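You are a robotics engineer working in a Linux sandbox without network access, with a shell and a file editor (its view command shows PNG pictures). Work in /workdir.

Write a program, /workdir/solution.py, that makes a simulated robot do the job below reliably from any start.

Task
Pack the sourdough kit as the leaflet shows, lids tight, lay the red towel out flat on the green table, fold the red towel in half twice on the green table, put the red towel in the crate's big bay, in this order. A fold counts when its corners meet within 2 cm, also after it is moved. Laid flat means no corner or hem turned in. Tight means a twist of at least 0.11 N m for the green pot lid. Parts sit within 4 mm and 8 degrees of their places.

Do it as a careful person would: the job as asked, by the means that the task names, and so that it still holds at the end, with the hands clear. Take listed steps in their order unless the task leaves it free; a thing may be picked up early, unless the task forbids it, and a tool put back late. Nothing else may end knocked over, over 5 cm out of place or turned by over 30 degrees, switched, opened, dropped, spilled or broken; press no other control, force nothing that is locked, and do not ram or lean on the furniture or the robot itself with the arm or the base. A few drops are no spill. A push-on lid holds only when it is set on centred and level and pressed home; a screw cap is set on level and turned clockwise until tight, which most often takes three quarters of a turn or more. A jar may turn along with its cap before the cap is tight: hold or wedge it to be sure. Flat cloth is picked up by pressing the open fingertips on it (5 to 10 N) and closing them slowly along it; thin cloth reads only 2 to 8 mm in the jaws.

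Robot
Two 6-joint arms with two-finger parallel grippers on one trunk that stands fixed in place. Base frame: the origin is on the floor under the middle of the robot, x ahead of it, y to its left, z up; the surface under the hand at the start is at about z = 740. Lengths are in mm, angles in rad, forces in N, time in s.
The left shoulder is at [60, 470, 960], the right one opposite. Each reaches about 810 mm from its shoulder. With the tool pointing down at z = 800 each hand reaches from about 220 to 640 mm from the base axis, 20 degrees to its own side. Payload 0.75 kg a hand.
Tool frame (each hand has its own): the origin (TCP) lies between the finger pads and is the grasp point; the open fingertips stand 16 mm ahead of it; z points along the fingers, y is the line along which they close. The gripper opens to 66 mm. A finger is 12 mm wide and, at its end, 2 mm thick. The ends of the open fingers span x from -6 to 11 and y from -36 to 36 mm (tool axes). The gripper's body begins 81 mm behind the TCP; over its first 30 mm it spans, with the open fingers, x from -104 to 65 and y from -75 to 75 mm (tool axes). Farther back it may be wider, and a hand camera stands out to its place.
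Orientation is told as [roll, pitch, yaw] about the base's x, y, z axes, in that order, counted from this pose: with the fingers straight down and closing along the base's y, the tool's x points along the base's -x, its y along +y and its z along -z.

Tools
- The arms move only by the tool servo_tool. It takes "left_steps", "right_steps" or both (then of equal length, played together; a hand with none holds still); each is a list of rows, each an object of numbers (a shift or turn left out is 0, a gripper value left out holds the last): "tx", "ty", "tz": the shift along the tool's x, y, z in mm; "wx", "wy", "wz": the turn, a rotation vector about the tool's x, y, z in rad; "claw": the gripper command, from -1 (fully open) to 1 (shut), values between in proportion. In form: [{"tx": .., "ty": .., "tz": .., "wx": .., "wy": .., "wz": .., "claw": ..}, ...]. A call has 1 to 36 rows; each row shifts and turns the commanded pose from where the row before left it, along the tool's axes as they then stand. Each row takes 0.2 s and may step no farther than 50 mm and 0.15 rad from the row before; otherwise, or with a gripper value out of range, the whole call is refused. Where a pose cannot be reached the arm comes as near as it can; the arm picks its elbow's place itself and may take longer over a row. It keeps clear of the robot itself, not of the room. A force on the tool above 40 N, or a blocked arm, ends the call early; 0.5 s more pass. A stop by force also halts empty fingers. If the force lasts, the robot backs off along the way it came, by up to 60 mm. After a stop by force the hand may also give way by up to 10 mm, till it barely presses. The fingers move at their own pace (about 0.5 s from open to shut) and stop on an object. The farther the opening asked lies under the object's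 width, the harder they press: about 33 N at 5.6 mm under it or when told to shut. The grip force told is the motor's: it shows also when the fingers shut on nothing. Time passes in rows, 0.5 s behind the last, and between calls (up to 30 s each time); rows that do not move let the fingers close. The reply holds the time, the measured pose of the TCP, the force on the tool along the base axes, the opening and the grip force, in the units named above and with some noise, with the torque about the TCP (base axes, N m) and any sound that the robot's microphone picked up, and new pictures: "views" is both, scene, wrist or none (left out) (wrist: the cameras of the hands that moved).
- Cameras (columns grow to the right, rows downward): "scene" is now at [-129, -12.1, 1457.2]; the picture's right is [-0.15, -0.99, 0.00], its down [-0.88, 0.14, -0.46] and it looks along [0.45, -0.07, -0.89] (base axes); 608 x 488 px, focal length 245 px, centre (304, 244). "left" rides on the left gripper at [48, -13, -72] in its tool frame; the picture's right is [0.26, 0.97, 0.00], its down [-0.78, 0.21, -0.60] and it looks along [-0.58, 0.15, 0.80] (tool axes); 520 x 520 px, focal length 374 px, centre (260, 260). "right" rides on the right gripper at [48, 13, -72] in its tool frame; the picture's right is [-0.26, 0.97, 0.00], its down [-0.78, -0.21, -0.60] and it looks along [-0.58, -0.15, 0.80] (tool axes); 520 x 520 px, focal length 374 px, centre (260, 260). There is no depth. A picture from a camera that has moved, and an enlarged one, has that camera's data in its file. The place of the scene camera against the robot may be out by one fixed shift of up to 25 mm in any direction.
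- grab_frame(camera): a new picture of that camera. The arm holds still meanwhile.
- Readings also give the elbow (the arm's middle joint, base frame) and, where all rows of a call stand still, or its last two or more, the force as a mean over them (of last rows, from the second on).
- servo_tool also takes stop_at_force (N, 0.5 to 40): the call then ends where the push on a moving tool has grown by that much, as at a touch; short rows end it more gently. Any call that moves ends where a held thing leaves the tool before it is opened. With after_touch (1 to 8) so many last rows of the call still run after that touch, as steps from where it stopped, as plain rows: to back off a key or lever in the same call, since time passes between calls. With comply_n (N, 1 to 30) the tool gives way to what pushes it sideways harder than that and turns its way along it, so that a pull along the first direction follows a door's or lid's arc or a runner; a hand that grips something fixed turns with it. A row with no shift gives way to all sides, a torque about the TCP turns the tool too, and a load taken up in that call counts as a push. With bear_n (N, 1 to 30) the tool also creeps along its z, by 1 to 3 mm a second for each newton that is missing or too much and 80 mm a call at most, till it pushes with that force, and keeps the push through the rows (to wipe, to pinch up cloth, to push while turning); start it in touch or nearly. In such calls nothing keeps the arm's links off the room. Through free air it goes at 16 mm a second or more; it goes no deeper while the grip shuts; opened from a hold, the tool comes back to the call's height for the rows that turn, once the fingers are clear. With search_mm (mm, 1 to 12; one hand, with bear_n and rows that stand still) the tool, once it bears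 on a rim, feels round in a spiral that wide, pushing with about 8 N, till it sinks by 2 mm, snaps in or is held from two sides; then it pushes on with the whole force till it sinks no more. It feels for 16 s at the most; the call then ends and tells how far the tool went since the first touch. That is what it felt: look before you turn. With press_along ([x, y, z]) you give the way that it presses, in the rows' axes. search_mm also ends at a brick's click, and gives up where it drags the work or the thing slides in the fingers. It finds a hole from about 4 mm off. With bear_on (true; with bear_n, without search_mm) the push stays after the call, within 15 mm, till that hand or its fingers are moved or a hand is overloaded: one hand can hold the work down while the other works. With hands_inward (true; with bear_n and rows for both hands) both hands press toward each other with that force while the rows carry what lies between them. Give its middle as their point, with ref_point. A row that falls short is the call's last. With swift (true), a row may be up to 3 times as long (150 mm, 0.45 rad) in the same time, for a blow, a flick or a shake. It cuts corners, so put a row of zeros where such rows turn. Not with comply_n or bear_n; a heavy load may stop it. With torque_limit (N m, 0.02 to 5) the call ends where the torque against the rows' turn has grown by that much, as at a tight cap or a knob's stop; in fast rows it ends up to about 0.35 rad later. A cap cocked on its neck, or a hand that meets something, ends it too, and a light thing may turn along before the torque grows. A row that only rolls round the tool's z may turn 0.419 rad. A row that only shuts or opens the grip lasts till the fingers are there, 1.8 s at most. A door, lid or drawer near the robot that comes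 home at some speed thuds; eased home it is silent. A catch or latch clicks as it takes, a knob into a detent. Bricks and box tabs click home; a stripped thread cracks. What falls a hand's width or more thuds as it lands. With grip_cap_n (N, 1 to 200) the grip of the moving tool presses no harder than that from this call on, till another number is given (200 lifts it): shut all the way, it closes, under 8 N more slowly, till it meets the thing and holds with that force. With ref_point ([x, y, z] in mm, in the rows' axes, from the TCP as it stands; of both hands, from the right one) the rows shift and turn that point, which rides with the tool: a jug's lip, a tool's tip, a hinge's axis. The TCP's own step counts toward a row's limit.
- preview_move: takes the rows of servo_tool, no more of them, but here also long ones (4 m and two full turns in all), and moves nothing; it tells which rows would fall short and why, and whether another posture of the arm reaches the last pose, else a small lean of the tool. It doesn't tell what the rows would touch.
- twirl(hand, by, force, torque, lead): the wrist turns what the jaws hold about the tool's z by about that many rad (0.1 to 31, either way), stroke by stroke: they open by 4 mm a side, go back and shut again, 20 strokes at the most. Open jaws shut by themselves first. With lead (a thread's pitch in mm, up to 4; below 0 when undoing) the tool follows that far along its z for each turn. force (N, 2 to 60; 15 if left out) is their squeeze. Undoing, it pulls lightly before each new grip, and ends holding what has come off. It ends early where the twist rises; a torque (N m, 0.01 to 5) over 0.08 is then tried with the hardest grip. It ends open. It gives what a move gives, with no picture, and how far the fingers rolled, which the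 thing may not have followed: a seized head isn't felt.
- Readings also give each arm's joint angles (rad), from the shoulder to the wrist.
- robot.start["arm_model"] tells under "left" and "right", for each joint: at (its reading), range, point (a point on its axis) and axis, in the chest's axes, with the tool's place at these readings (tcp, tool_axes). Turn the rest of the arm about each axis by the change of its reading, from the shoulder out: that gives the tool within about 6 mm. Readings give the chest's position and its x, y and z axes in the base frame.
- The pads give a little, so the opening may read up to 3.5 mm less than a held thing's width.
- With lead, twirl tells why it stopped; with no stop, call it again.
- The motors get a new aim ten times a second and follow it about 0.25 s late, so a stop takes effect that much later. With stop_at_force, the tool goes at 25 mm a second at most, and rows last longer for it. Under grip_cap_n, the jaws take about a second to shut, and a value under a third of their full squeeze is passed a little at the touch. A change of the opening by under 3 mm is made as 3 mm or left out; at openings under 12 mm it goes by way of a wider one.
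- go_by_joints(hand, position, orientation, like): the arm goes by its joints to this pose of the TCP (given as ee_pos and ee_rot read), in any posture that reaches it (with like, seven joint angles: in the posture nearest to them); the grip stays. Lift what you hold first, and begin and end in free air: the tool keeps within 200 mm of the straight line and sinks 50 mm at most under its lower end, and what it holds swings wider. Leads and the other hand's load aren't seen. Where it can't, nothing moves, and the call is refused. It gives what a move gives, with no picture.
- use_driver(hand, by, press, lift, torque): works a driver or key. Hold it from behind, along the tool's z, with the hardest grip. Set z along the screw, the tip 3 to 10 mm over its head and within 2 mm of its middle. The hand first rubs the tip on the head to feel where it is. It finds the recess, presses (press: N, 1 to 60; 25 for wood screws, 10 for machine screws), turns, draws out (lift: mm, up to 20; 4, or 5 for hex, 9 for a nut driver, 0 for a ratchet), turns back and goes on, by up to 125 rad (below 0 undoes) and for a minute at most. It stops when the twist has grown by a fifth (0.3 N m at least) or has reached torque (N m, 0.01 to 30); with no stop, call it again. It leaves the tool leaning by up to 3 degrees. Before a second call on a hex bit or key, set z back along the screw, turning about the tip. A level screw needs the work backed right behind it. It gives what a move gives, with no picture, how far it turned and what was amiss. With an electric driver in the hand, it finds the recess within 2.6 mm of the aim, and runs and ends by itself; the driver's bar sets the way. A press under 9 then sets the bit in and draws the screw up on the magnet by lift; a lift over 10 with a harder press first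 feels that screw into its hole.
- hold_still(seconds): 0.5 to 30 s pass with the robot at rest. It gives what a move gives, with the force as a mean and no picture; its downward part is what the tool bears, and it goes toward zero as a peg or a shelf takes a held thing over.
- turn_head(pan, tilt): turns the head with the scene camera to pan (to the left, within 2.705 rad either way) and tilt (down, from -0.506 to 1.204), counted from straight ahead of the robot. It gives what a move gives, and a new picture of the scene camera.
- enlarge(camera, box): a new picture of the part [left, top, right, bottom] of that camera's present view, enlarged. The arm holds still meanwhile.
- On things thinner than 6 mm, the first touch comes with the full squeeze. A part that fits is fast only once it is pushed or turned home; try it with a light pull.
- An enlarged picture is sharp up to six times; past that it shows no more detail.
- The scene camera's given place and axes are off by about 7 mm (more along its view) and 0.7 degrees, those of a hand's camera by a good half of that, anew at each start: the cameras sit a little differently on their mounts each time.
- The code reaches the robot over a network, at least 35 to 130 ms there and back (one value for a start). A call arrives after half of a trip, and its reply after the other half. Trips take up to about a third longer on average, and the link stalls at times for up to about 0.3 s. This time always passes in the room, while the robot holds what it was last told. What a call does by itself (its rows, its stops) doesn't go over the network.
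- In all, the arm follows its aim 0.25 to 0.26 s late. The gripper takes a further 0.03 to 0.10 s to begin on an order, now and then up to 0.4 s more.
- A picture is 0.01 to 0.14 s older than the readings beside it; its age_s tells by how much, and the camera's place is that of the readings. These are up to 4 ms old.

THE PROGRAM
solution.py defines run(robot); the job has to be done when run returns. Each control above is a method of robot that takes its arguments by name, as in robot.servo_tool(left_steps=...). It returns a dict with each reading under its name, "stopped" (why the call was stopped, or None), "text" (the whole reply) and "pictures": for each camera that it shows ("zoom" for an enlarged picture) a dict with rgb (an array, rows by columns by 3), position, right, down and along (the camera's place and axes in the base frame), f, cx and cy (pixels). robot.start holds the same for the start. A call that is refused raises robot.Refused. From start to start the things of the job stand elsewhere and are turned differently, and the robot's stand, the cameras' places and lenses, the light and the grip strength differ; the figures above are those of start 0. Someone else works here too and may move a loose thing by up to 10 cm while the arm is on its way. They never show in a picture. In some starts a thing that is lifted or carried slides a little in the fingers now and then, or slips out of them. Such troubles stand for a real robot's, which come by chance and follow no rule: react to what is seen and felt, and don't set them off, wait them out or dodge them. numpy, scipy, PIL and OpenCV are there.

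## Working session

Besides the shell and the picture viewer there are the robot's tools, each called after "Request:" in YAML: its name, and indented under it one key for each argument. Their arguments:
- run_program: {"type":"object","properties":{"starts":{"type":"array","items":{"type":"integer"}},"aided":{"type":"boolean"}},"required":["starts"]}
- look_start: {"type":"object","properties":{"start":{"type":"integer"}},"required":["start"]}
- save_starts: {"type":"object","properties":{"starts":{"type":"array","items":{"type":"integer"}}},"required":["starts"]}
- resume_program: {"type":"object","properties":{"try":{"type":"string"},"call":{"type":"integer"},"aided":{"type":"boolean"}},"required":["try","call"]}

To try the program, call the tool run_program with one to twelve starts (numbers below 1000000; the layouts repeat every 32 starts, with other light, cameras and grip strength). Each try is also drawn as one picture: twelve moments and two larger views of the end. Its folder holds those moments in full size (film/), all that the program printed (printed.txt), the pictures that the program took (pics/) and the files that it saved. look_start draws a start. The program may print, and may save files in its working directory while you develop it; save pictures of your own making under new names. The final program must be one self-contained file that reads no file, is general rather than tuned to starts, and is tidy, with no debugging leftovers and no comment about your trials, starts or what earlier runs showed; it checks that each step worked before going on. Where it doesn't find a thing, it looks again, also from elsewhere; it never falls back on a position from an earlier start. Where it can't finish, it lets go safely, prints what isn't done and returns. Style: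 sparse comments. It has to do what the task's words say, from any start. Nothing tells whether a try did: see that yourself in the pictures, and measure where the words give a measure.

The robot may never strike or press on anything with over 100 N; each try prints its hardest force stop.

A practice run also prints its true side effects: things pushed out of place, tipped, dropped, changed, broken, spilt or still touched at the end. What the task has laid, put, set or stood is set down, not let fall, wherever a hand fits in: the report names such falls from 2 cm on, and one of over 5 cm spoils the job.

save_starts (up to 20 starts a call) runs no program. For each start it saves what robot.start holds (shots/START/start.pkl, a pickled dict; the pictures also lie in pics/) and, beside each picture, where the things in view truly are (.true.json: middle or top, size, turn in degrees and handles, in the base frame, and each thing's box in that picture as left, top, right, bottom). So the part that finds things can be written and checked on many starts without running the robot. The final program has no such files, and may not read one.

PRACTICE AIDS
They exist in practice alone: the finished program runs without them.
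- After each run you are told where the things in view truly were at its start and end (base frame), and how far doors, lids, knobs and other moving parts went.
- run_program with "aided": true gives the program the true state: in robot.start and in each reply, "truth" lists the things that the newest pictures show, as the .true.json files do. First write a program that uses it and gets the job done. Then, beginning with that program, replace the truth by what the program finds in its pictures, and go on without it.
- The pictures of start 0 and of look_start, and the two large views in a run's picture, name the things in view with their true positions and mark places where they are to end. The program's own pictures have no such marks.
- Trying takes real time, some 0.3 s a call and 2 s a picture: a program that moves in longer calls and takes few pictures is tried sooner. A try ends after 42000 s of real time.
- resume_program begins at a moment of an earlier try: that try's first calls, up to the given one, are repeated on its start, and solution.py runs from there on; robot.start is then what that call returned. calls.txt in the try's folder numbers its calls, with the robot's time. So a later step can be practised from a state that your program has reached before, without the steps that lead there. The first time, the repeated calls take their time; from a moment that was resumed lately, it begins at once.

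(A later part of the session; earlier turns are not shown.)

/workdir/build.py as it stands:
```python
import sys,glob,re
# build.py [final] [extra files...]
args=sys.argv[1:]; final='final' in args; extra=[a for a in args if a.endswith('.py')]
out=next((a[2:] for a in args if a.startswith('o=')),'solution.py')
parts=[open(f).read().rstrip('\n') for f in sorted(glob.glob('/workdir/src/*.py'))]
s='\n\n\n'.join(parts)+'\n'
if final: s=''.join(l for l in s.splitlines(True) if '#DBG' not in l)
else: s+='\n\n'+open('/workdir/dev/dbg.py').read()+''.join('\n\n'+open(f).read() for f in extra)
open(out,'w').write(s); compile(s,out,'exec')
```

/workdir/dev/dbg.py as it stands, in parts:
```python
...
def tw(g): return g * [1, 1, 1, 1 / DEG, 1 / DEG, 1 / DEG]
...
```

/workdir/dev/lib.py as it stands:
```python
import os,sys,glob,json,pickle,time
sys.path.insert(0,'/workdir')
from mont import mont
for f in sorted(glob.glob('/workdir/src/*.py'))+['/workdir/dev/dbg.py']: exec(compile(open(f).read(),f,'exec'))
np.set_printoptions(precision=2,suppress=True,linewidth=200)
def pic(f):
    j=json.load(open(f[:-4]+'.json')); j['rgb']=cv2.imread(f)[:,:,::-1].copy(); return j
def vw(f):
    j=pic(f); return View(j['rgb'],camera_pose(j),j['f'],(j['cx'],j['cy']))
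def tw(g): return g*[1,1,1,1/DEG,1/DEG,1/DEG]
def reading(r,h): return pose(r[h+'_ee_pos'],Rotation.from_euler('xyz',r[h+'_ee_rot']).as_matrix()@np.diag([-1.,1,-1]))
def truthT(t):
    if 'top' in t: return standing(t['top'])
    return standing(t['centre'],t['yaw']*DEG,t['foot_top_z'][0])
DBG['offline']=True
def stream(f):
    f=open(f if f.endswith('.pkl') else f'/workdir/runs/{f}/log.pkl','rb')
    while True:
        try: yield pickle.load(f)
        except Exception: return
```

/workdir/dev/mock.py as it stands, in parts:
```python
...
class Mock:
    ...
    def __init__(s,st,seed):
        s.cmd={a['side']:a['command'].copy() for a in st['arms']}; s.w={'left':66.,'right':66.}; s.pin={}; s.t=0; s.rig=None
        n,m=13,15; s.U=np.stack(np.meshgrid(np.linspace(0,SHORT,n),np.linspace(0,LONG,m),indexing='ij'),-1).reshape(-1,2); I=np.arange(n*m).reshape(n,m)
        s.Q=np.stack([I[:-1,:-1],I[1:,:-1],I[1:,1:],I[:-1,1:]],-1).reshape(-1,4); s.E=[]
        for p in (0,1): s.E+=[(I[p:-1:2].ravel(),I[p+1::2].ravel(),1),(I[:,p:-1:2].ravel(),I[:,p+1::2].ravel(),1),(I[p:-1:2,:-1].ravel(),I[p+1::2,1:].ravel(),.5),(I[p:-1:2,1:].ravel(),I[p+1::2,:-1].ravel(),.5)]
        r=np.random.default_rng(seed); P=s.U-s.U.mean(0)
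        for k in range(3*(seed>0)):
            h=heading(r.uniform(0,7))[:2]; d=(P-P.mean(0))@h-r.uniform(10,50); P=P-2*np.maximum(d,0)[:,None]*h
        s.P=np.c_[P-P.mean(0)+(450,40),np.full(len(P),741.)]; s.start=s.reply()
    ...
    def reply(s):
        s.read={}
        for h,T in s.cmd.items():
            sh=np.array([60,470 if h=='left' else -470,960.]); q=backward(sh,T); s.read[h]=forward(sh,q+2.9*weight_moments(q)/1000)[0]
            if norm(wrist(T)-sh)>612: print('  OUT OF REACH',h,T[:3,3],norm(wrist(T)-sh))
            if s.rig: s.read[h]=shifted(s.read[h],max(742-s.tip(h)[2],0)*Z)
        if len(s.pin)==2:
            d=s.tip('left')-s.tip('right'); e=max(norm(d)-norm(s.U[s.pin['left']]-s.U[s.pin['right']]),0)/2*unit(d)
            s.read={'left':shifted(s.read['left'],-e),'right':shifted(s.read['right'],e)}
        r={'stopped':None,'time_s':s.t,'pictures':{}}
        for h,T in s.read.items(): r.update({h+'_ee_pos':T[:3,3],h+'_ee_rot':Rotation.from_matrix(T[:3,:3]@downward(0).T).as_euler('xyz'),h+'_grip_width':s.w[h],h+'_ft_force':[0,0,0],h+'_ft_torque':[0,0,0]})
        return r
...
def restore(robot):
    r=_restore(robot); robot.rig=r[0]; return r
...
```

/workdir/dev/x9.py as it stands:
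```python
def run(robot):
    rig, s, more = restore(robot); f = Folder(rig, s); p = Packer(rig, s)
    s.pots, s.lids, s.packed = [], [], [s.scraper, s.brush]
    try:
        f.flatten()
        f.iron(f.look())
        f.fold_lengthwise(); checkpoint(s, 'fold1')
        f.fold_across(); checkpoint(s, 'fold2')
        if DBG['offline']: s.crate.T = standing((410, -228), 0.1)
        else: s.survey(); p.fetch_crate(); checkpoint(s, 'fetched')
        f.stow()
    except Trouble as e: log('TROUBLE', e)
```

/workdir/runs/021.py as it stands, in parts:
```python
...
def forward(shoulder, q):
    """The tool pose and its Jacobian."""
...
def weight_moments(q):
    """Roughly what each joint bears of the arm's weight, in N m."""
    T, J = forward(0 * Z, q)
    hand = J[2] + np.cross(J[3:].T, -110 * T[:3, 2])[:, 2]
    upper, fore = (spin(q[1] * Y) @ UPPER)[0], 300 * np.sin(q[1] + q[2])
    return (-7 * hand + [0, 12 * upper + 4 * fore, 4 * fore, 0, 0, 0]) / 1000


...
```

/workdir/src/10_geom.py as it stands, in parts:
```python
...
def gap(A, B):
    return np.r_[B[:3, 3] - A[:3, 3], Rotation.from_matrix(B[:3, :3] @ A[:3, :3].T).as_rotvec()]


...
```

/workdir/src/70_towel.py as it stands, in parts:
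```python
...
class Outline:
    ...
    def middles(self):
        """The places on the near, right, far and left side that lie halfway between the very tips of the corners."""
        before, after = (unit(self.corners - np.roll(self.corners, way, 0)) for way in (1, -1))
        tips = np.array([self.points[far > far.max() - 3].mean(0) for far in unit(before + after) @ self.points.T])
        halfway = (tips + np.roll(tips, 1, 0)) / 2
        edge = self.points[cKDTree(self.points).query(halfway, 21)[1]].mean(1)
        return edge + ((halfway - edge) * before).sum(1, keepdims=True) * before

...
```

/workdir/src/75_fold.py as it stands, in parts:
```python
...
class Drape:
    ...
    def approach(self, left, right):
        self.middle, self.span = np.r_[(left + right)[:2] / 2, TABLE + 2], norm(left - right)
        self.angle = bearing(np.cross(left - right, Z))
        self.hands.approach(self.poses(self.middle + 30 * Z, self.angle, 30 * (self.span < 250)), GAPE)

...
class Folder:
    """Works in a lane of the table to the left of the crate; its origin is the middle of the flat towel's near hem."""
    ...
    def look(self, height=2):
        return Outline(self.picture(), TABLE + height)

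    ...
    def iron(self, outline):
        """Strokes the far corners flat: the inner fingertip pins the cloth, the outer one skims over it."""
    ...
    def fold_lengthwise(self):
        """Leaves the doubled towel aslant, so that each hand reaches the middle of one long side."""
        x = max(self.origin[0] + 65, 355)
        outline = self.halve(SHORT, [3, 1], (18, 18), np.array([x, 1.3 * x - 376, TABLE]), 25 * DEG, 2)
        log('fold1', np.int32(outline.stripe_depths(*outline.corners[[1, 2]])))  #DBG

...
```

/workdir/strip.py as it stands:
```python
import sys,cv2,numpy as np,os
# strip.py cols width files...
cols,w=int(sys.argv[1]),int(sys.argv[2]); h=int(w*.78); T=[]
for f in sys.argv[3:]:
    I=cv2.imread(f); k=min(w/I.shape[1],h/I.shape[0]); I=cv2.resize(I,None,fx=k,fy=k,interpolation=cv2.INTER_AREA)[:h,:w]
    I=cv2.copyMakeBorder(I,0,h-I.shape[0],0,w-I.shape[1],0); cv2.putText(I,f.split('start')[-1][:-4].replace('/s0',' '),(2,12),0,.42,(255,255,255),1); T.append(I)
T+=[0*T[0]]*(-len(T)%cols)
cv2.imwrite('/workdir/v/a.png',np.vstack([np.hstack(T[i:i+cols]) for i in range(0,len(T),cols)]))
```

```bash
cd /workdir && cat > /tmp/x.py <<'E'
def run(robot):
    rig, s, more = restore(robot); f = Folder(rig, s)
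    o=f.look(); print(o.middles())
E
python3 dev/mock.py runs/021_start10/ck_0172_flat.pkl 0 /tmp/x.py
```

```text
RESUME mock 0
  look 1.00 2 [392.42 352.   392.52 353.75] [[272, -156], [624, -156], [626, 236], [272, 236]]
[[ 272.65   40.05  742.  ]
 [ 449.01 -156.24  742.  ]
 [ 625.53   40.18  742.  ]
 [ 449.39  236.24  742.  ]]
time 0
```

```bash
cd /workdir && cat > /tmp/x.py <<'E'
def run(robot):
    rig, s, more = restore(robot); f = Folder(rig, s)
    o=f.look(); f.iron(o)
    print([(a.tip,a.angles,tw(a.bias)) for a in rig.arms])
    try: f.fold_lengthwise()
    except Trouble: print([(a.tip,a.angles,tw(a.bias),tw(gap(a.tool,a.aim))) for a in rig.arms])
E
python3 dev/mock.py runs/021_start10/ck_0172_flat.pkl 0 /tmp/x.py
```

```text
RESUME mock 0
  look 1.00 2 [392.42 352.   392.52 353.75] [[272, -156], [624, -156], [626, 236], [272, 236]]
  smoothed [('left', array([17.09, 25.75, -0.  ]), 56.0), ('right', array([ 20.91, -29.72,   0.  ]), 56.0)]
[(array([288.67, 622.94, 982.37]), array([ 0.59, -0.27,  2.06,  0.04,  1.32,  0.57]), array([-0.51, -1.18, -4.01, -0.29,  0.62,  0.03])), (array([ 286.8 , -619.06,  981.98]), array([-0.56, -0.28,  2.08,  0.01,  1.34, -0.56]), array([-0.67,  1.21, -3.57,  0.23,  0.58, -0.03]))]
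  look 1.00 2 [392.42 352.   392.52 353.75] [[272, -156], [624, -156], [626, 236], [272, 236]]
[(array([449.15, 218.34, 802.14]), array([-0.6 ,  0.57,  1.58,  0.04,  0.99,  0.96]), array([ 3.15,  0.11,  6.25, -0.44, -0.66,  0.5 ]), array([ 2.48,  0.05,  9.89, -0.53, -1.02,  0.63])), (array([ 447.35, -139.42,  798.81]), array([ 0.72,  0.75,  1.25,  0.02,  1.17, -0.87]), array([ 4.09,  0.84,  8.39,  0.66, -0.77, -0.5 ]), array([ 3.89,  0.94, 13.25,  0.88, -1.19, -0.68]))]
time 21.799999999999972
```

```bash
cd /workdir && python3 - <<'E'
s=open('dev/mock.py').read()
s=s.replace("s.read[h]=forward(sh,q+2.9*weight_moments(q)/1000)[0]","w=weight_moments(q); q=q+2.9*w/1000; fr=np.array([4,3.6+1.15*abs(w[1]),7,2.2,1.8,5])/1000; s.q[h]=np.clip(s.q.get(h,q),q-fr,q+fr); s.read[h]=forward(sh,s.q[h])[0]").replace("s.pin={};","s.pin={}; s.q={};")
open('dev/mock.py','w').write(s)
E
time python3 dev/mock.py runs/021_start10/ck_0172_flat.pkl 0 dev/x9.py | cut -c1-220
```

```text
RESUME mock 0
  look 1.00 2 [392.42 352.   392.52 353.75] [[272, -156], [624, -156], [626, 236], [272, 236]]
  look 1.00 2 [392.42 352.   392.52 353.75] [[272, -156], [624, -156], [626, 236], [272, 236]]
  smoothed [('left', array([12.5 , 23.17, -0.  ]), 56.0), ('right', array([ 15.04, -26.1 ,   0.  ]), 56.0)]
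  look 1.00 2 [392.42 352.   392.52 353.75] [[272, -156], [624, -156], [626, 236], [272, 236]]
  moved True [('left', array([-1.26,  0.75, -1.  ]), 50.0, 0, [0, 0, 0]), ('right', array([-0.79, -0.4 , -0.71]), 50.0, 0, [0, 0, 0])]
pinch left [451.87 218.24 742.  ] lean 0 [-5.6  -9.96  0.02] 2.5 50.0
pinch right [ 451.52 -138.24  742.  ] lean 0 [-4.93  9.59 -0.01] 2.5 50.0
  moved True [('left', array([  0.25, -13.24,   0.16]), 2.5, 0, [0, 0, 0]), ('right', array([-0.1 , 13.97,  0.18]), 2.5, 0, [0, 0, 0])]
  moved True [('left', array([  9.6 , -10.46,  -0.05]), 2.5, 0, [0, 0, 0]), ('right', array([-9.35, 10.74, -0.17]), 2.5, 42, [0, 0, 0])]
  moved True [('left', array([  8.18, -10.54,  -1.66]), 2.5, 0, [0, 0, 0]), ('right', array([-9.75, 11.11, -0.3 ]), 2.5, 46, [0, 0, 0])]
  moved True [('left', array([  9.25, -10.98,  -0.24]), 2.5, 0, [0, 0, 0]), ('right', array([-9.34, 10.72,  0.05]), 2.5, 0, [0, 0, 0])]
  look 0.40 25 [386.75 145.75 390.8  145.15] [[452, -81], [587, -24], [430, 333], [297, 273]]
fold1 [34 34 34 34 34 34 34 34 34 34 34 34 34 34]
  look 0.40 25 [386.75 145.75 390.8  145.15] [[452, -81], [587, -24], [430, 333], [297, 273]]
   near 6 strain [0.42 0.41]
  moved True [('left', array([-0.02,  0.02,  0.01]), 50.0, 17, [0, 0, 0]), ('right', array([-0.26, -1.31, -1.58]), 50.0, 28, [0, 0, 0])]
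   near 6 strain [0.04 0.42]
   near 8 strain [0.02 0.4 ]
pinch left [491.64 143.47 742.  ] lean 17 [-4.17  2.78  0.01] 2.5 50.0
pinch right [389.17  95.05 742.  ] lean 29 [-2.8  -6.57  0.01] 2.5 50.0
   near 7 strain [0.04 0.42]
   near 8 strain [0.58 0.59]
  moved True [('left', array([-0.54, -0.66,  0.35]), 2.5, 15, [0, 0, 0]), ('right', array([ 0.48, -0.33,  0.24]), 2.5, 35, [0, 0, 0])]
   near 15 strain [0.59 0.6 ]
  moved True [('left', array([0.04, 0.1 , 0.35]), 2.5, 17, [0, 0, 0]), ('right', array([-0.48,  0.2 ,  0.22]), 2.5, 41, [0, 0, 0])]
   near 29 strain [0.55 0.55]
  moved True [('left', array([ 0.92, -0.34,  1.72]), 2.5, 18, [0, 0, 0]), ('right', array([-0.47,  0.22, -0.06]), 2.5, 40, [0, 0, 0])]
   near 8 strain [0.32 0.58]
  moved True [('left', array([ 0.62, -0.28,  1.52]), 2.5, 15, [0, 0, 0]), ('right', array([-0.47,  0.17, -0.1 ]), 2.5, 30, [0, 0, 0])]
   near 9 strain [0.   0.07]
   near 9 strain [0.   0.07]
   near 27 strain [0.   0.16]
  look 0.19 18 [145.37 147.4  165.42 184.4 ] [[358, 72], [487, 1], [543, 156], [369, 217]]
  look 0.19 18 [145.33 147.41 165.29 185.01] [[358, 72], [487, 1], [543, 156], [369, 217]]
   near 9 strain [0 0]
  moved True [('left', array([-1.75,  0.98, -1.22]), 50.0, 16, [0, 0, 0]), ('right', array([-0.85, -1.13, -1.65]), 50.0, 29, [0, 0, 0])]
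   near 7 strain [0 0]
   near 10 strain [0.   0.19]
pinch left [427.75 193.43 742.  ] lean 16 [-11.31   2.5    0.01] 2.5 50.0
pinch right [419.42  80.41 742.  ] lean 30 [-11.36  -6.29  -0.  ] 2.5 50.0
   near 6 strain [0.   0.25]
   near 13 strain [0.   0.64]
  moved True [('left', array([0.35, 0.15, 1.77]), 2.5, 16, [0, 0, 0]), ('right', array([ 3.9 ,  4.54, 10.64]), 2.5, 41, [0, 0, 0])]
   near 6 strain [0.57 0.63]
  moved True [('left', array([0.33, 0.17, 0.1 ]), 2.5, 45, [0, 0, 0]), ('right', array([ 3.89,  4.4 , 10.55]), 2.5, 15, [0, 0, 0])]
   near 30 strain [0.6 0. ]
  moved True [('left', array([0.33, 0.17, 0.1 ]), 2.5, 46, [0, 0, 0]), ('right', array([ 3.94,  3.95, 10.23]), 2.5, 15, [0, 0, 0])]
   near 6 strain [0.57 0.  ]
  moved True [('left', array([0.3 , 0.23, 0.03]), 2.5, 31, [0, 0, 0]), ('right', array([ 3.42,  4.11, 10.1 ]), 2.5, 14, [0, 0, 0])]
   near 2 strain [0 0]
   near 4 strain [0.  0.1]
  smoothed [('left', array([-32.69,   4.67,  -5.  ]), 50.0), ('right', array([-30.95,  -2.4 ,   0.34]), 50.0)]
   near 4 strain [0 0]
   near 23 strain [0.18 0.  ]
  look 0.21 52 [214.72 168.42 270.86 113.33] [[332, -200], [499, -224], [520, 45], [418, -3]]
time 112.0000000000007
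real	0m6.016s
user	0m6.104s
sys	0m0.109s
```

```bash
cd /workdir && sed -i 's/TABLE + 2\], norm(left - right)$/TABLE + 2], max(norm(left - right), 140)/' src/75_fold.py && grep -n "140)" src/75_fold.py && python3 dev/mock.py runs/021_start10/ck_0172_flat.pkl 0 dev/x9.py | grep "near\|TROUB\|OUT" | tr '\n' ';' ; for s in 1 2 3; do timeout 280 python3 dev/mock.py runs/021_start10/ck_0172_flat.pkl $s dev/x9.py > /tmp/m$s.txt 2>&1; grep -c pinch /tmp/m$s.txt; grep "TROUB\|OUT\|Error\|^time" /tmp/m$s.txt | cut -c1-100 | sort | uniq -c | head -8; done
```

```text
144:        self.middle, self.span = np.r_[(left + right)[:2] / 2, TABLE + 2], max(norm(left - right), 140)
   near 22 strain [0.47 0.16];   near 21 strain [0.23 0.17];   near 22 strain [0.2  0.14];   near 22 strain [0.22 0.16];   near 22 strain [0.59 0.53];   near 26 strain [0.58 0.61];   near 23 strain [0.25 0.53];   near 26 strain [0.  0.2];   near 25 strain [0.  0.2];   near 24 strain [0 0];   near 23 strain [0.   0.05];   near 25 strain [0 0];   near 21 strain [0 0];   near 29 strain [0.   0.61];   near 21 strain [0.53 0.36];   near 22 strain [0.59 0.  ];   near 19 strain [0 0];   near 21 strain [0.04 0.09];   near 20 strain [0 0];38
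      1 TROUBLE the towel does not lie flat
      1 time 776.6000000000347
35
      1 TROUBLE the towel does not lie flat
      1 time 808.60000000004
41
      1 TROUBLE the towel does not lie flat
      1 time 813.8000000000402
```

```bash
cd /workdir && python3 build.py dev/state.py dev/x9.py
```

```text
(no output)
```

Request:
resume_program:
  try: "021_start10"
  call: 172
  aided: true

```text
start 10: the program ran to its end; ended at 494 s after 122 calls; force stops 0; side effects: sk flour lid is still touched; sk seed lid is still touched; sk salt is still touched; sk salt lid is still touched; sk brush is still touched; sk rest is still touched; picture: runs/027_start10/film.png
truly, at the start (base frame, mm): sourdough kit crate middle [568.0, -272.0, 758.0], turned 57.0 degrees; starter pot middle [577.0, 436.0, 771.0], turned -83.0 degrees; flour pot middle [328.0, 559.0, 768.0], turned 99.0 degrees; seed pot middle [663.0, 446.0, 765.0], turned -128.0 degrees; salt pot middle [674.0, 184.0, 762.0], turned -143.0 degrees; round flour brush middle [582.0, 232.0, 768.0], turned -7.0 degrees; small bowl scraper middle [305.0, 435.0, 776.0], turned -86.0 degrees; green pot lid middle [409.0, 451.0, 747.0], turned -75.0 degrees; yellow pot lid middle [494.0, 332.0, 747.0], turned 78.0 degrees; purple pot lid middle [353.0, 287.0, 747.0], turned -14.0 degrees; blue pot lid middle [599.0, 100.0, 747.0], turned 80.0 degrees; red towel middle [406.0, 58.0, 758.0], its own corners [[461.0, 75.0, 741.0], [524.0, 0.0, 759.0], [342.0, 39.0, 741.0], [322.0, 189.0, 741.0]], 29% lying open; green table top [600.0, 80.0, 740.0], turned -90.0 degrees; crate's big bay top [516.0, -238.0, 745.0], turned 57.0 degrees; scraper rest middle [305.0, 435.0, 749.0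], turned -86.0 degrees
truly, at the end (base frame, mm): sourdough kit crate middle [444.0, -214.0, 758.0], turned 23.0 degrees; starter pot middle [583.0, 504.0, 771.0], turned -83.0 degrees; flour pot middle [328.0, 559.0, 768.0], turned 99.0 degrees; seed pot middle [663.0, 446.0, 765.0], turned -128.0 degrees; salt pot middle [27.0, 117.0, 855.0], turned 152.0 degrees; round flour brush middle [-39.0, 160.0, 861.0], turned -84.0 degrees; small bowl scraper middle [-41.0, 95.0, 863.0], turned -104.0 degrees; green pot lid middle [409.0, 451.0, 747.0], turned -75.0 degrees; yellow pot lid middle [25.0, 163.0, 840.0], turned -3.0 degrees; purple pot lid middle [25.0, 227.0, 840.0], turned -81.0 degrees; blue pot lid middle [91.0, 103.0, 840.0], turned 40.0 degrees; red towel middle [444.0, -137.0, 757.0], its own corners [[504.0, -54.0, 747.0], [488.0, -45.0, 746.0], [438.0, -33.0, 746.0], [474.0, -56.0, 746.0]], 23% lying open; green table top [600.0, 80.0, 740.0], turned -90.0 degrees; crate's big bay top [420.0, -157.0, 745.0], turned 23.0 degrees
```

```bash
cd /workdir; grep -v "find\|lower\|sight" runs/027_start10/out.txt | cut -c1-250; python3 strip.py 4 480 runs/027_start10/s*.jpg
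```

```text
0 0s RESUME 021_start10:172 312.6
3 314s   look area 1.012 flaw 8.3 [395.4 355.6 393.7 354.7] [[268, -133], [623, -134], [623, 259], [268, 261]] [([618, 256], 96), ([270, 263], 85), ([266, -135], 86), ([622, -129], 101)]
3 314s   CLOTH  [[264, -130, 741], [616, -122, 746], [618, 262, 741], [266, 267, 746]] 1.0 757.0 {}
5 314s   look area 1.011 flaw 7.9 [395.3 356.2 393.6 354.6] [[268, -133], [624, -134], [623, 259], [268, 261]] [([620, 254], 97), ([270, 263], 85), ([267, -136], 84), ([622, -130], 101)]
5 314s   CLOTH  [[264, -130, 741], [616, -122, 746], [618, 262, 741], [266, 267, 746]] 1.0 757.0 {}
9 324s   smoothed [('left', array([13.2, 10.3,  0.1]), 56.2), ('right', array([ 12.2, -10.2,   2.4]), 56.2)]
13 330s   look area 1.000 flaw 8.0 [396.7 354.5 389.9 352.8] [[268, -134], [622, -131], [621, 258], [268, 262]] [([617, 253], 95), ([269, 262], 85), ([267, -135], 86), ([618, -127], 105)]
13 330s   CLOTH  [[265, -130, 741], [617, -120, 741], [615, 259, 741], [266, 267, 745]] 1.0 752.0 {}
18 337s   moved True [('left', array([-1.6,  0.5, -1.6]), 50.0, 0, [-0.5, 0.6, 2.5]), ('right', array([-1.6,  0.5, -1. ]), 50.0, 0, [-2.0, -1.6, 2.7])]
20 348s pinch left [445.7 242.6 742. ] lean 0 [-1.5 -0.1 -1.1] 5.0 50.0
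20 348s pinch right [ 447.2 -115.2  742. ] lean 0 [-0.4 -0.3 -0.7] 2.2 50.0
22 351s   moved True [('left', array([ 1.8, -2. ,  1.8]), 2.2, 0, [-0.4, 0.4, -3.5]), ('right', array([-0. ,  1.7,  0.4]), 2.2, 0, [-0.2, -0.2, -3.9])]
23 356s   moved True [('left', array([ 3. , -3.4,  1.6]), 2.2, 0, [6.5, -3.8, 0.9]), ('right', array([-0.6,  0.2, -1.7]), 2.2, 42, [-6.6, -6.2, -0.2])]
24 357s   moved True [('left', array([ 1.3, -0.9,  1.6]), 2.2, 0, [-6.1, 0.8, -0.5]), ('right', array([-2.8,  3.3,  1.1]), 2.2, 46, [-12.4, -9.3, -0.4])]
25 357s   CLOTH hung [[620, 10, 753], [632, 8, 767], [455, 351, 756], [437, 348, 753]] 0.09 930.0 {}
26 361s   moved True [('left', array([ 3.9, -0.5,  2.6]), 2.2, 0, [1.3, -1.2, 2.0]), ('right', array([0.3, 2.5, 1.6]), 2.2, 0, [10.4, 10.6, -3.4])]
27 361s   CLOTH laid [[601, -13, 741], [603, -7, 744], [440, 346, 742], [434, 347, 741]] 0.49 770.0 {}
32 370s   look area 0.489 flaw 6.4 [397.5 173.2 391.  171.3] [[453, -87], [609, -12], [443, 341], [286, 273]] [([440, 338], 90), ([286, 272], 87), ([456, -90], 85), ([602, -16], 100)]
32 370s   CLOTH  [[601, -13, 741], [602, -7, 744], [439, 345, 742], [433, 347, 741]] 0.51 756.0 {}
32 370s fold1 [40 37 36 34 33 34 34 32 34 32 35 33 34 31]
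32 370s CHECKPOINT fold1
34 370s   look area 0.489 flaw 6.5 [397.5 173.4 391.  171. ] [[453, -87], [610, -12], [443, 341], [286, 273]] [([440, 338], 90), ([286, 272], 87), ([456, -90], 84), ([601, -18], 103)]
34 370s   CLOTH  [[601, -13, 741], [602, -7, 744], [439, 345, 742], [433, 347, 741]] 0.51 756.0 {}
39 380s   moved True [('left', array([ 1.7, -0.5, -4.7]), 49.5, 16, [7.3, -3.9, -1.1]), ('right', array([-1.5,  2.8,  3.5]), 50.2, 29, [-7.1, -12.3, 2.0])]
41 389s pinch left [508.9 155.4 742. ] lean 17 [ 0.4 -1.7  1.4] 6.2 50.0
41 389s pinch right [382.7  94.3 742. ] lean 29 [2.3 0.8 1.5] 3.0 50.0
43 393s   moved True [('left', array([-1.7, -4.2,  1.6]), 3.8, 14, [11.9, -8.9, 2.6]), ('right', array([ 2.8, -2.1, -2.1]), 3.0, 36, [1.0, 0.9, -4.0])]
44 396s   moved True [('left', array([-1. , -3.6,  1.2]), 3.8, 17, [14.2, -7.4, 2.8]), ('right', array([0.4, 0.3, 1.1]), 3.0, 37, [-10.0, -10.7, -3.7])]
45 397s   moved True [('left', array([-0.6, -3.5,  1.6]), 3.8, 18, [-9.7, 4.8, -0.8]), ('right', array([0.3, 1.1, 0.5]), 3.0, 37, [-6.6, -5.8, -0.8])]
46 397s   CLOTH hung [[551, 177, 751], [564, 172, 759], [516, 187, 760], [536, 183, 753]] 0.07 952.0 {}
47 400s   moved True [('left', array([-0.8, -1.3,  1.4]), 3.8, 15, [3.2, -3.7, -2.1]), ('right', array([-3. ,  1.5,  3.5]), 3.0, 30, [2.0, 1.2, 2.1])]
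48 400s   CLOTH laid [[546, 178, 743], [543, 181, 746], [514, 192, 741], [541, 179, 741]] 0.25 771.0 {}
53 410s   look area 0.256 flaw 9.1 [178.7 192.4 179.7 205.1] [[310, 68], [493, 7], [549, 178], [354, 241]] [([546, 174], 90), ([355, 239], 93), ([318, 68], 103), ([509, 12], 86)]
53 410s   CLOTH  [[546, 178, 743], [544, 181, 747], [514, 192, 741], [541, 179, 741]] 0.26 764.0 {}
53 410s CHECKPOINT fold2
59 410s drag [ 467.4 -481.1  777.7] [-111.9  194.4    0.     0.     0.   -38.7] 239.22920854402653 34.903693480202826 crate to [ 473.7 -246.7  740. ]
68 426s drawn [-1.9  0.7 -1. ] 5.8 [2.9, -0.4, -7.2]
79 435s   TRUE crate [470.0, -242.0, 758.0] tilt 0 yaw 26.0 est-true [ 1.  -1.2 -0. ] tilt 0.0 yaw 26.0 {}
79 435s drag [ 314.5 -112.   777.7] [-22.4  38.8   0.    0.    0.   -2.1] 35.06452174430105 9.555949216040174 crate to [ 445.5 -215.8  740. ]
88 449s drawn [ 7.6 -5.1 -2.6] 6.0 [-1.8, -9.3, -0.3]
99 459s   TRUE crate [444.0, -214.0, 758.0] tilt 0 yaw 23.0 est-true [ 1.7 -1.5 -0. ] tilt 0.0 yaw 22.8 {}
99 459s CHECKPOINT fetched
101 459s   look area 0.256 flaw 8.6 [178.9 192.2 180.  205.6] [[311, 67], [493, 7], [549, 178], [353, 241]] [([546, 174], 88), ([355, 239], 93), ([319, 66], 104), ([509, 11], 83)]
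101 459s   CLOTH  [[546, 178, 743], [544, 181, 747], [514, 192, 741], [541, 179, 741]] 0.26 764.0 {}
106 468s   moved True [('left', array([ 0.7, -0.4,  0. ]), 50.5, 15, [-4.4, 3.5, 2.1]), ('right', array([-0.5,  0.6,  1.6]), 49.8, 30, [-4.3, -8.8, 2.1])]
108 472s pinch left [407.3 208.1 742. ] lean 16 [-5.7 -4.9  2.7] 5.8 50.0
108 472s pinch right [372.6  65.3 742. ] lean 30 [-14.    8.4   3.2] 4.5 50.0
110 475s   moved True [('left', array([-1.4, -4.5,  0. ]), 5.2, 16, [-1.9, -1.3, -3.0]), ('right', array([0. , 2.2, 1.8]), 3.5, 29, [-7.8, -9.2, -1.9])]
111 479s   moved True [('left', array([1.1, 0.5, 0.9]), 5.0, 33, [-8.2, 10.1, -2.8]), ('right', array([-0.4,  8.8,  1.8]), 3.5, 16, [-12.7, -3.1, -3.9])]
112 480s   moved True [('left', array([0.5, 0.6, 2.5]), 5.0, 31, [-9.1, 10.3, -2.8]), ('right', array([-0.6,  8.3,  2.4]), 3.5, 16, [-12.7, -3.4, -0.3])]
113 480s   CLOTH hung [[497, -47, 775], [517, -30, 779], [458, -27, 746], [491, -55, 747]] 0.12 930.0 {}
114 483s   moved True [('left', array([ 1.7, -0.4,  3.9]), 5.0, 31, [2.4, -3.9, 1.1]), ('right', array([2.2, 6.8, 2.4]), 3.5, 14, [5.5, 5.3, -2.2])]
115 483s   CLOTH laid [[495, -52, 755], [487, -43, 749], [440, -33, 746], [475, -56, 746]] 0.22 785.0 {}
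117 486s   smoothed [('left', array([-9.4, -4.8,  0.6]), 50.0), ('right', array([-15. ,  -8.6,   0.8]), 50.8)]
121 494s   look area 0.233 flaw 28.0 [186.8 193.1 207.  151.5] [[409, -265], [588, -195], [470, -25], [335, -94]] [([488, -49], 102), ([432, -34], 93), ([341, -100], 104), ([415, -262], 101), ([568, -197], 115)]
121 494s   CLOTH  [[504, -54, 747], [488, -45, 746], [438, -33, 746], [474, -56, 746]] 0.23 781.0 {}
```

View /workdir/v/a.png

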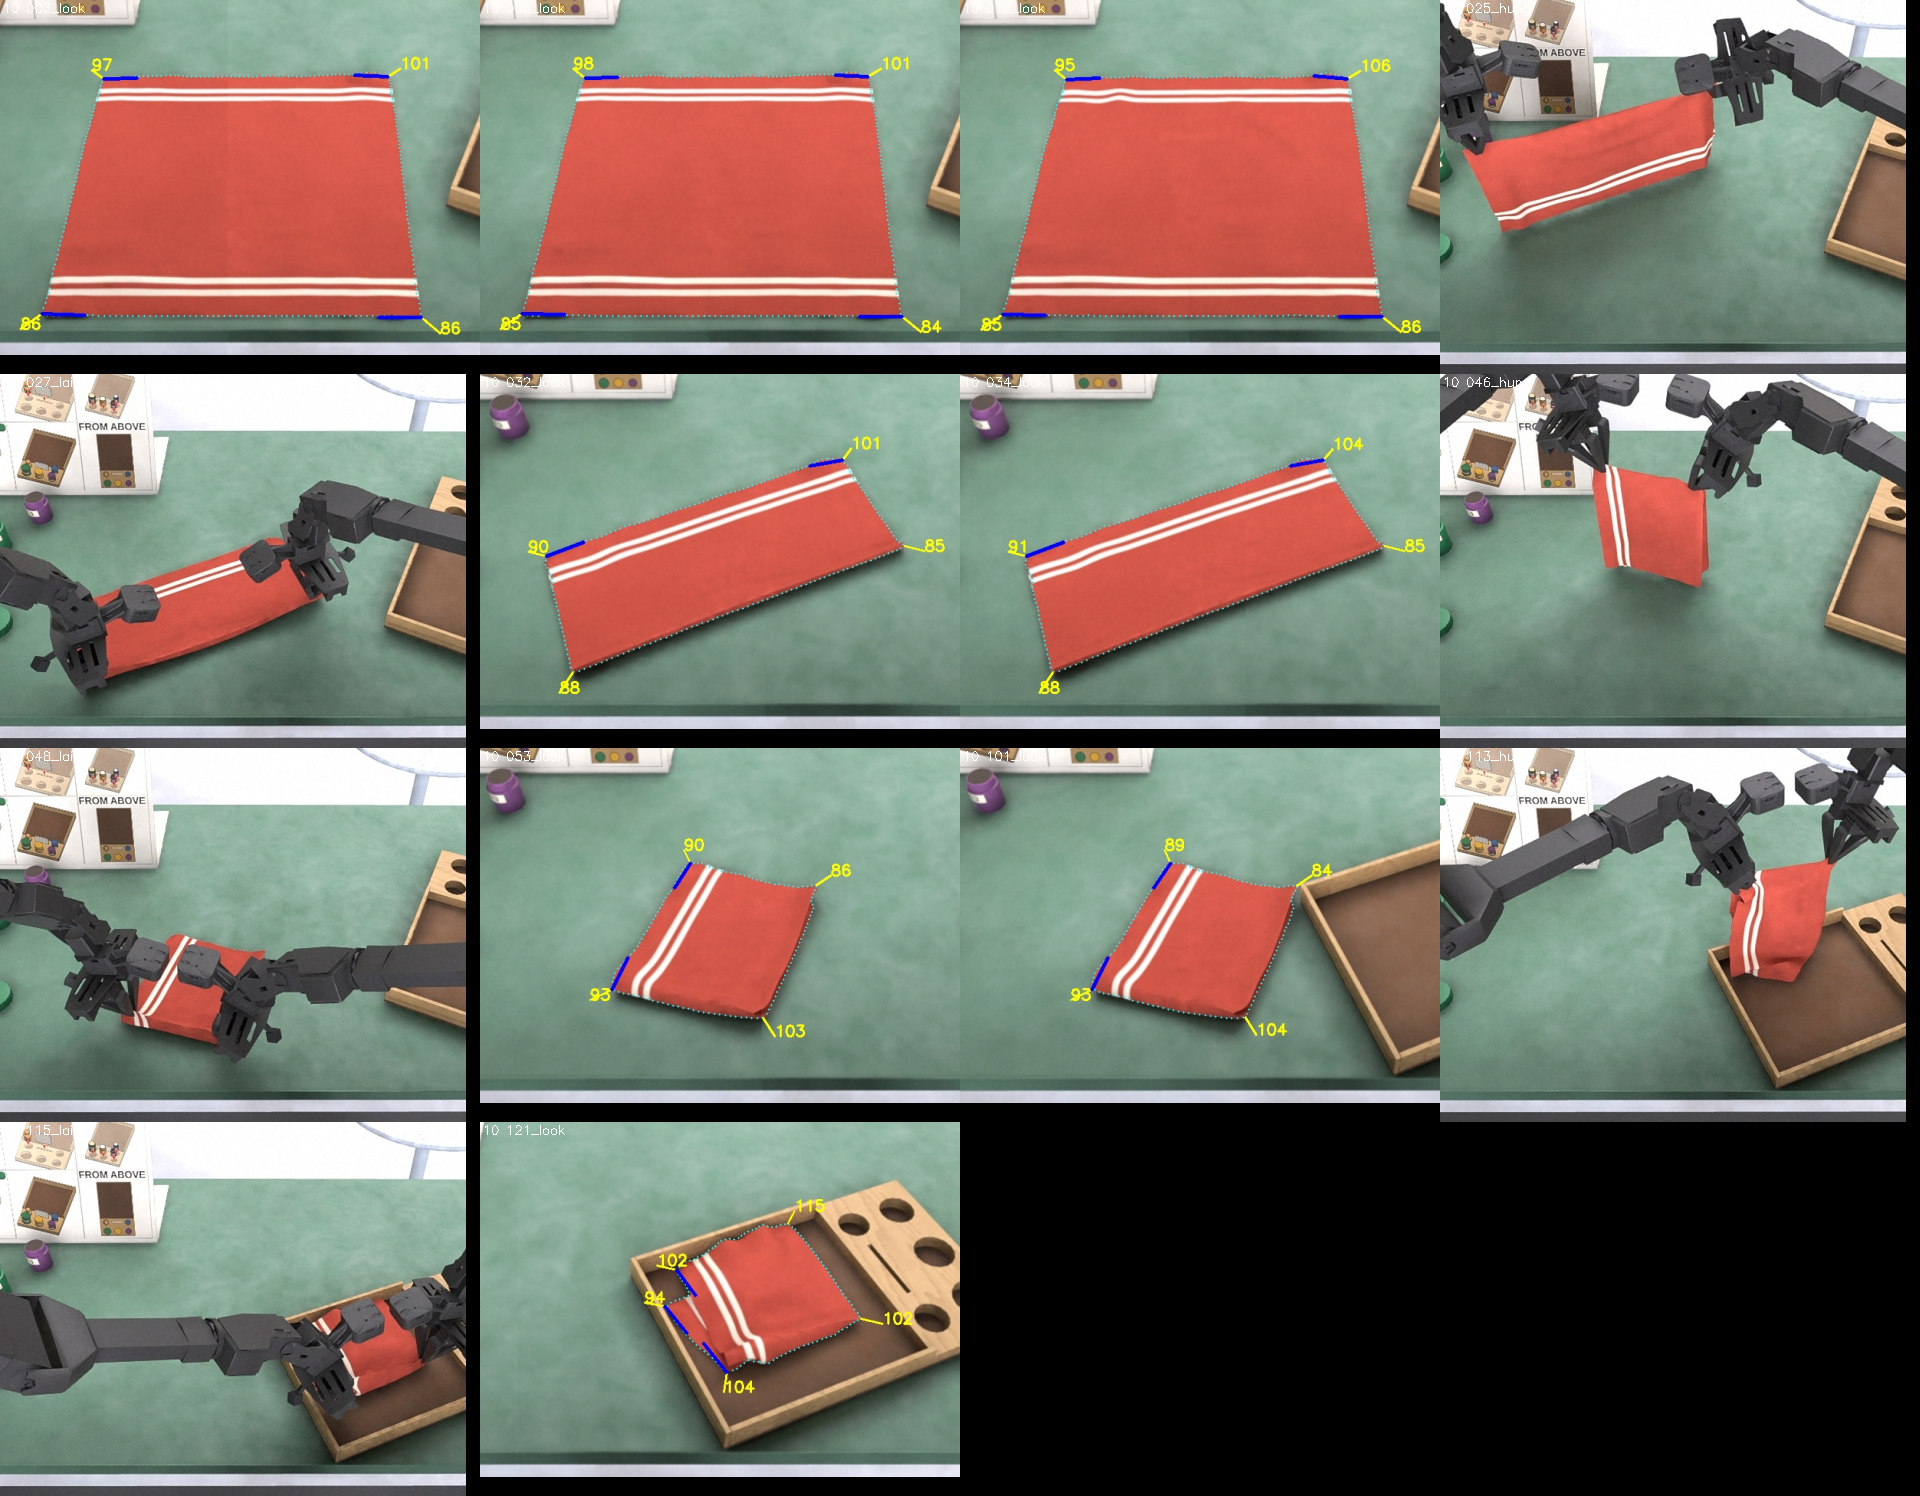

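```bash
cd /workdir && python3 - <<'E'
import cv2,numpy as np
d='runs/027_start10/'
def crop(f,x,y,w=230):
    I=cv2.imread(d+f); return cv2.resize(I[y:y+w,x:x+w],(640,640),interpolation=cv2.INTER_CUBIC)
a=[crop('s0046_hung.jpg',140,90),crop('s0048_laid.jpg',140,200),crop('s0053_look.jpg',170,110,290),crop('s0113_hung.jpg',350,110),crop('s0115_laid.jpg',350,170),crop('s0121_look.jpg',220,100,290)]
cv2.imwrite('v/a.png',np.vstack([np.hstack(a[:3]),np.hstack(a[3:])]))
E
ls runs/027_start10/film
```

```text
00_312s.png
01_330s.png
02_349s.png
03_349s.png
04_370s.png
05_391s.png
06_413s.png
07_435s.png
08_459s.png
09_459s.png
10_485s.png
11_494s.png
```

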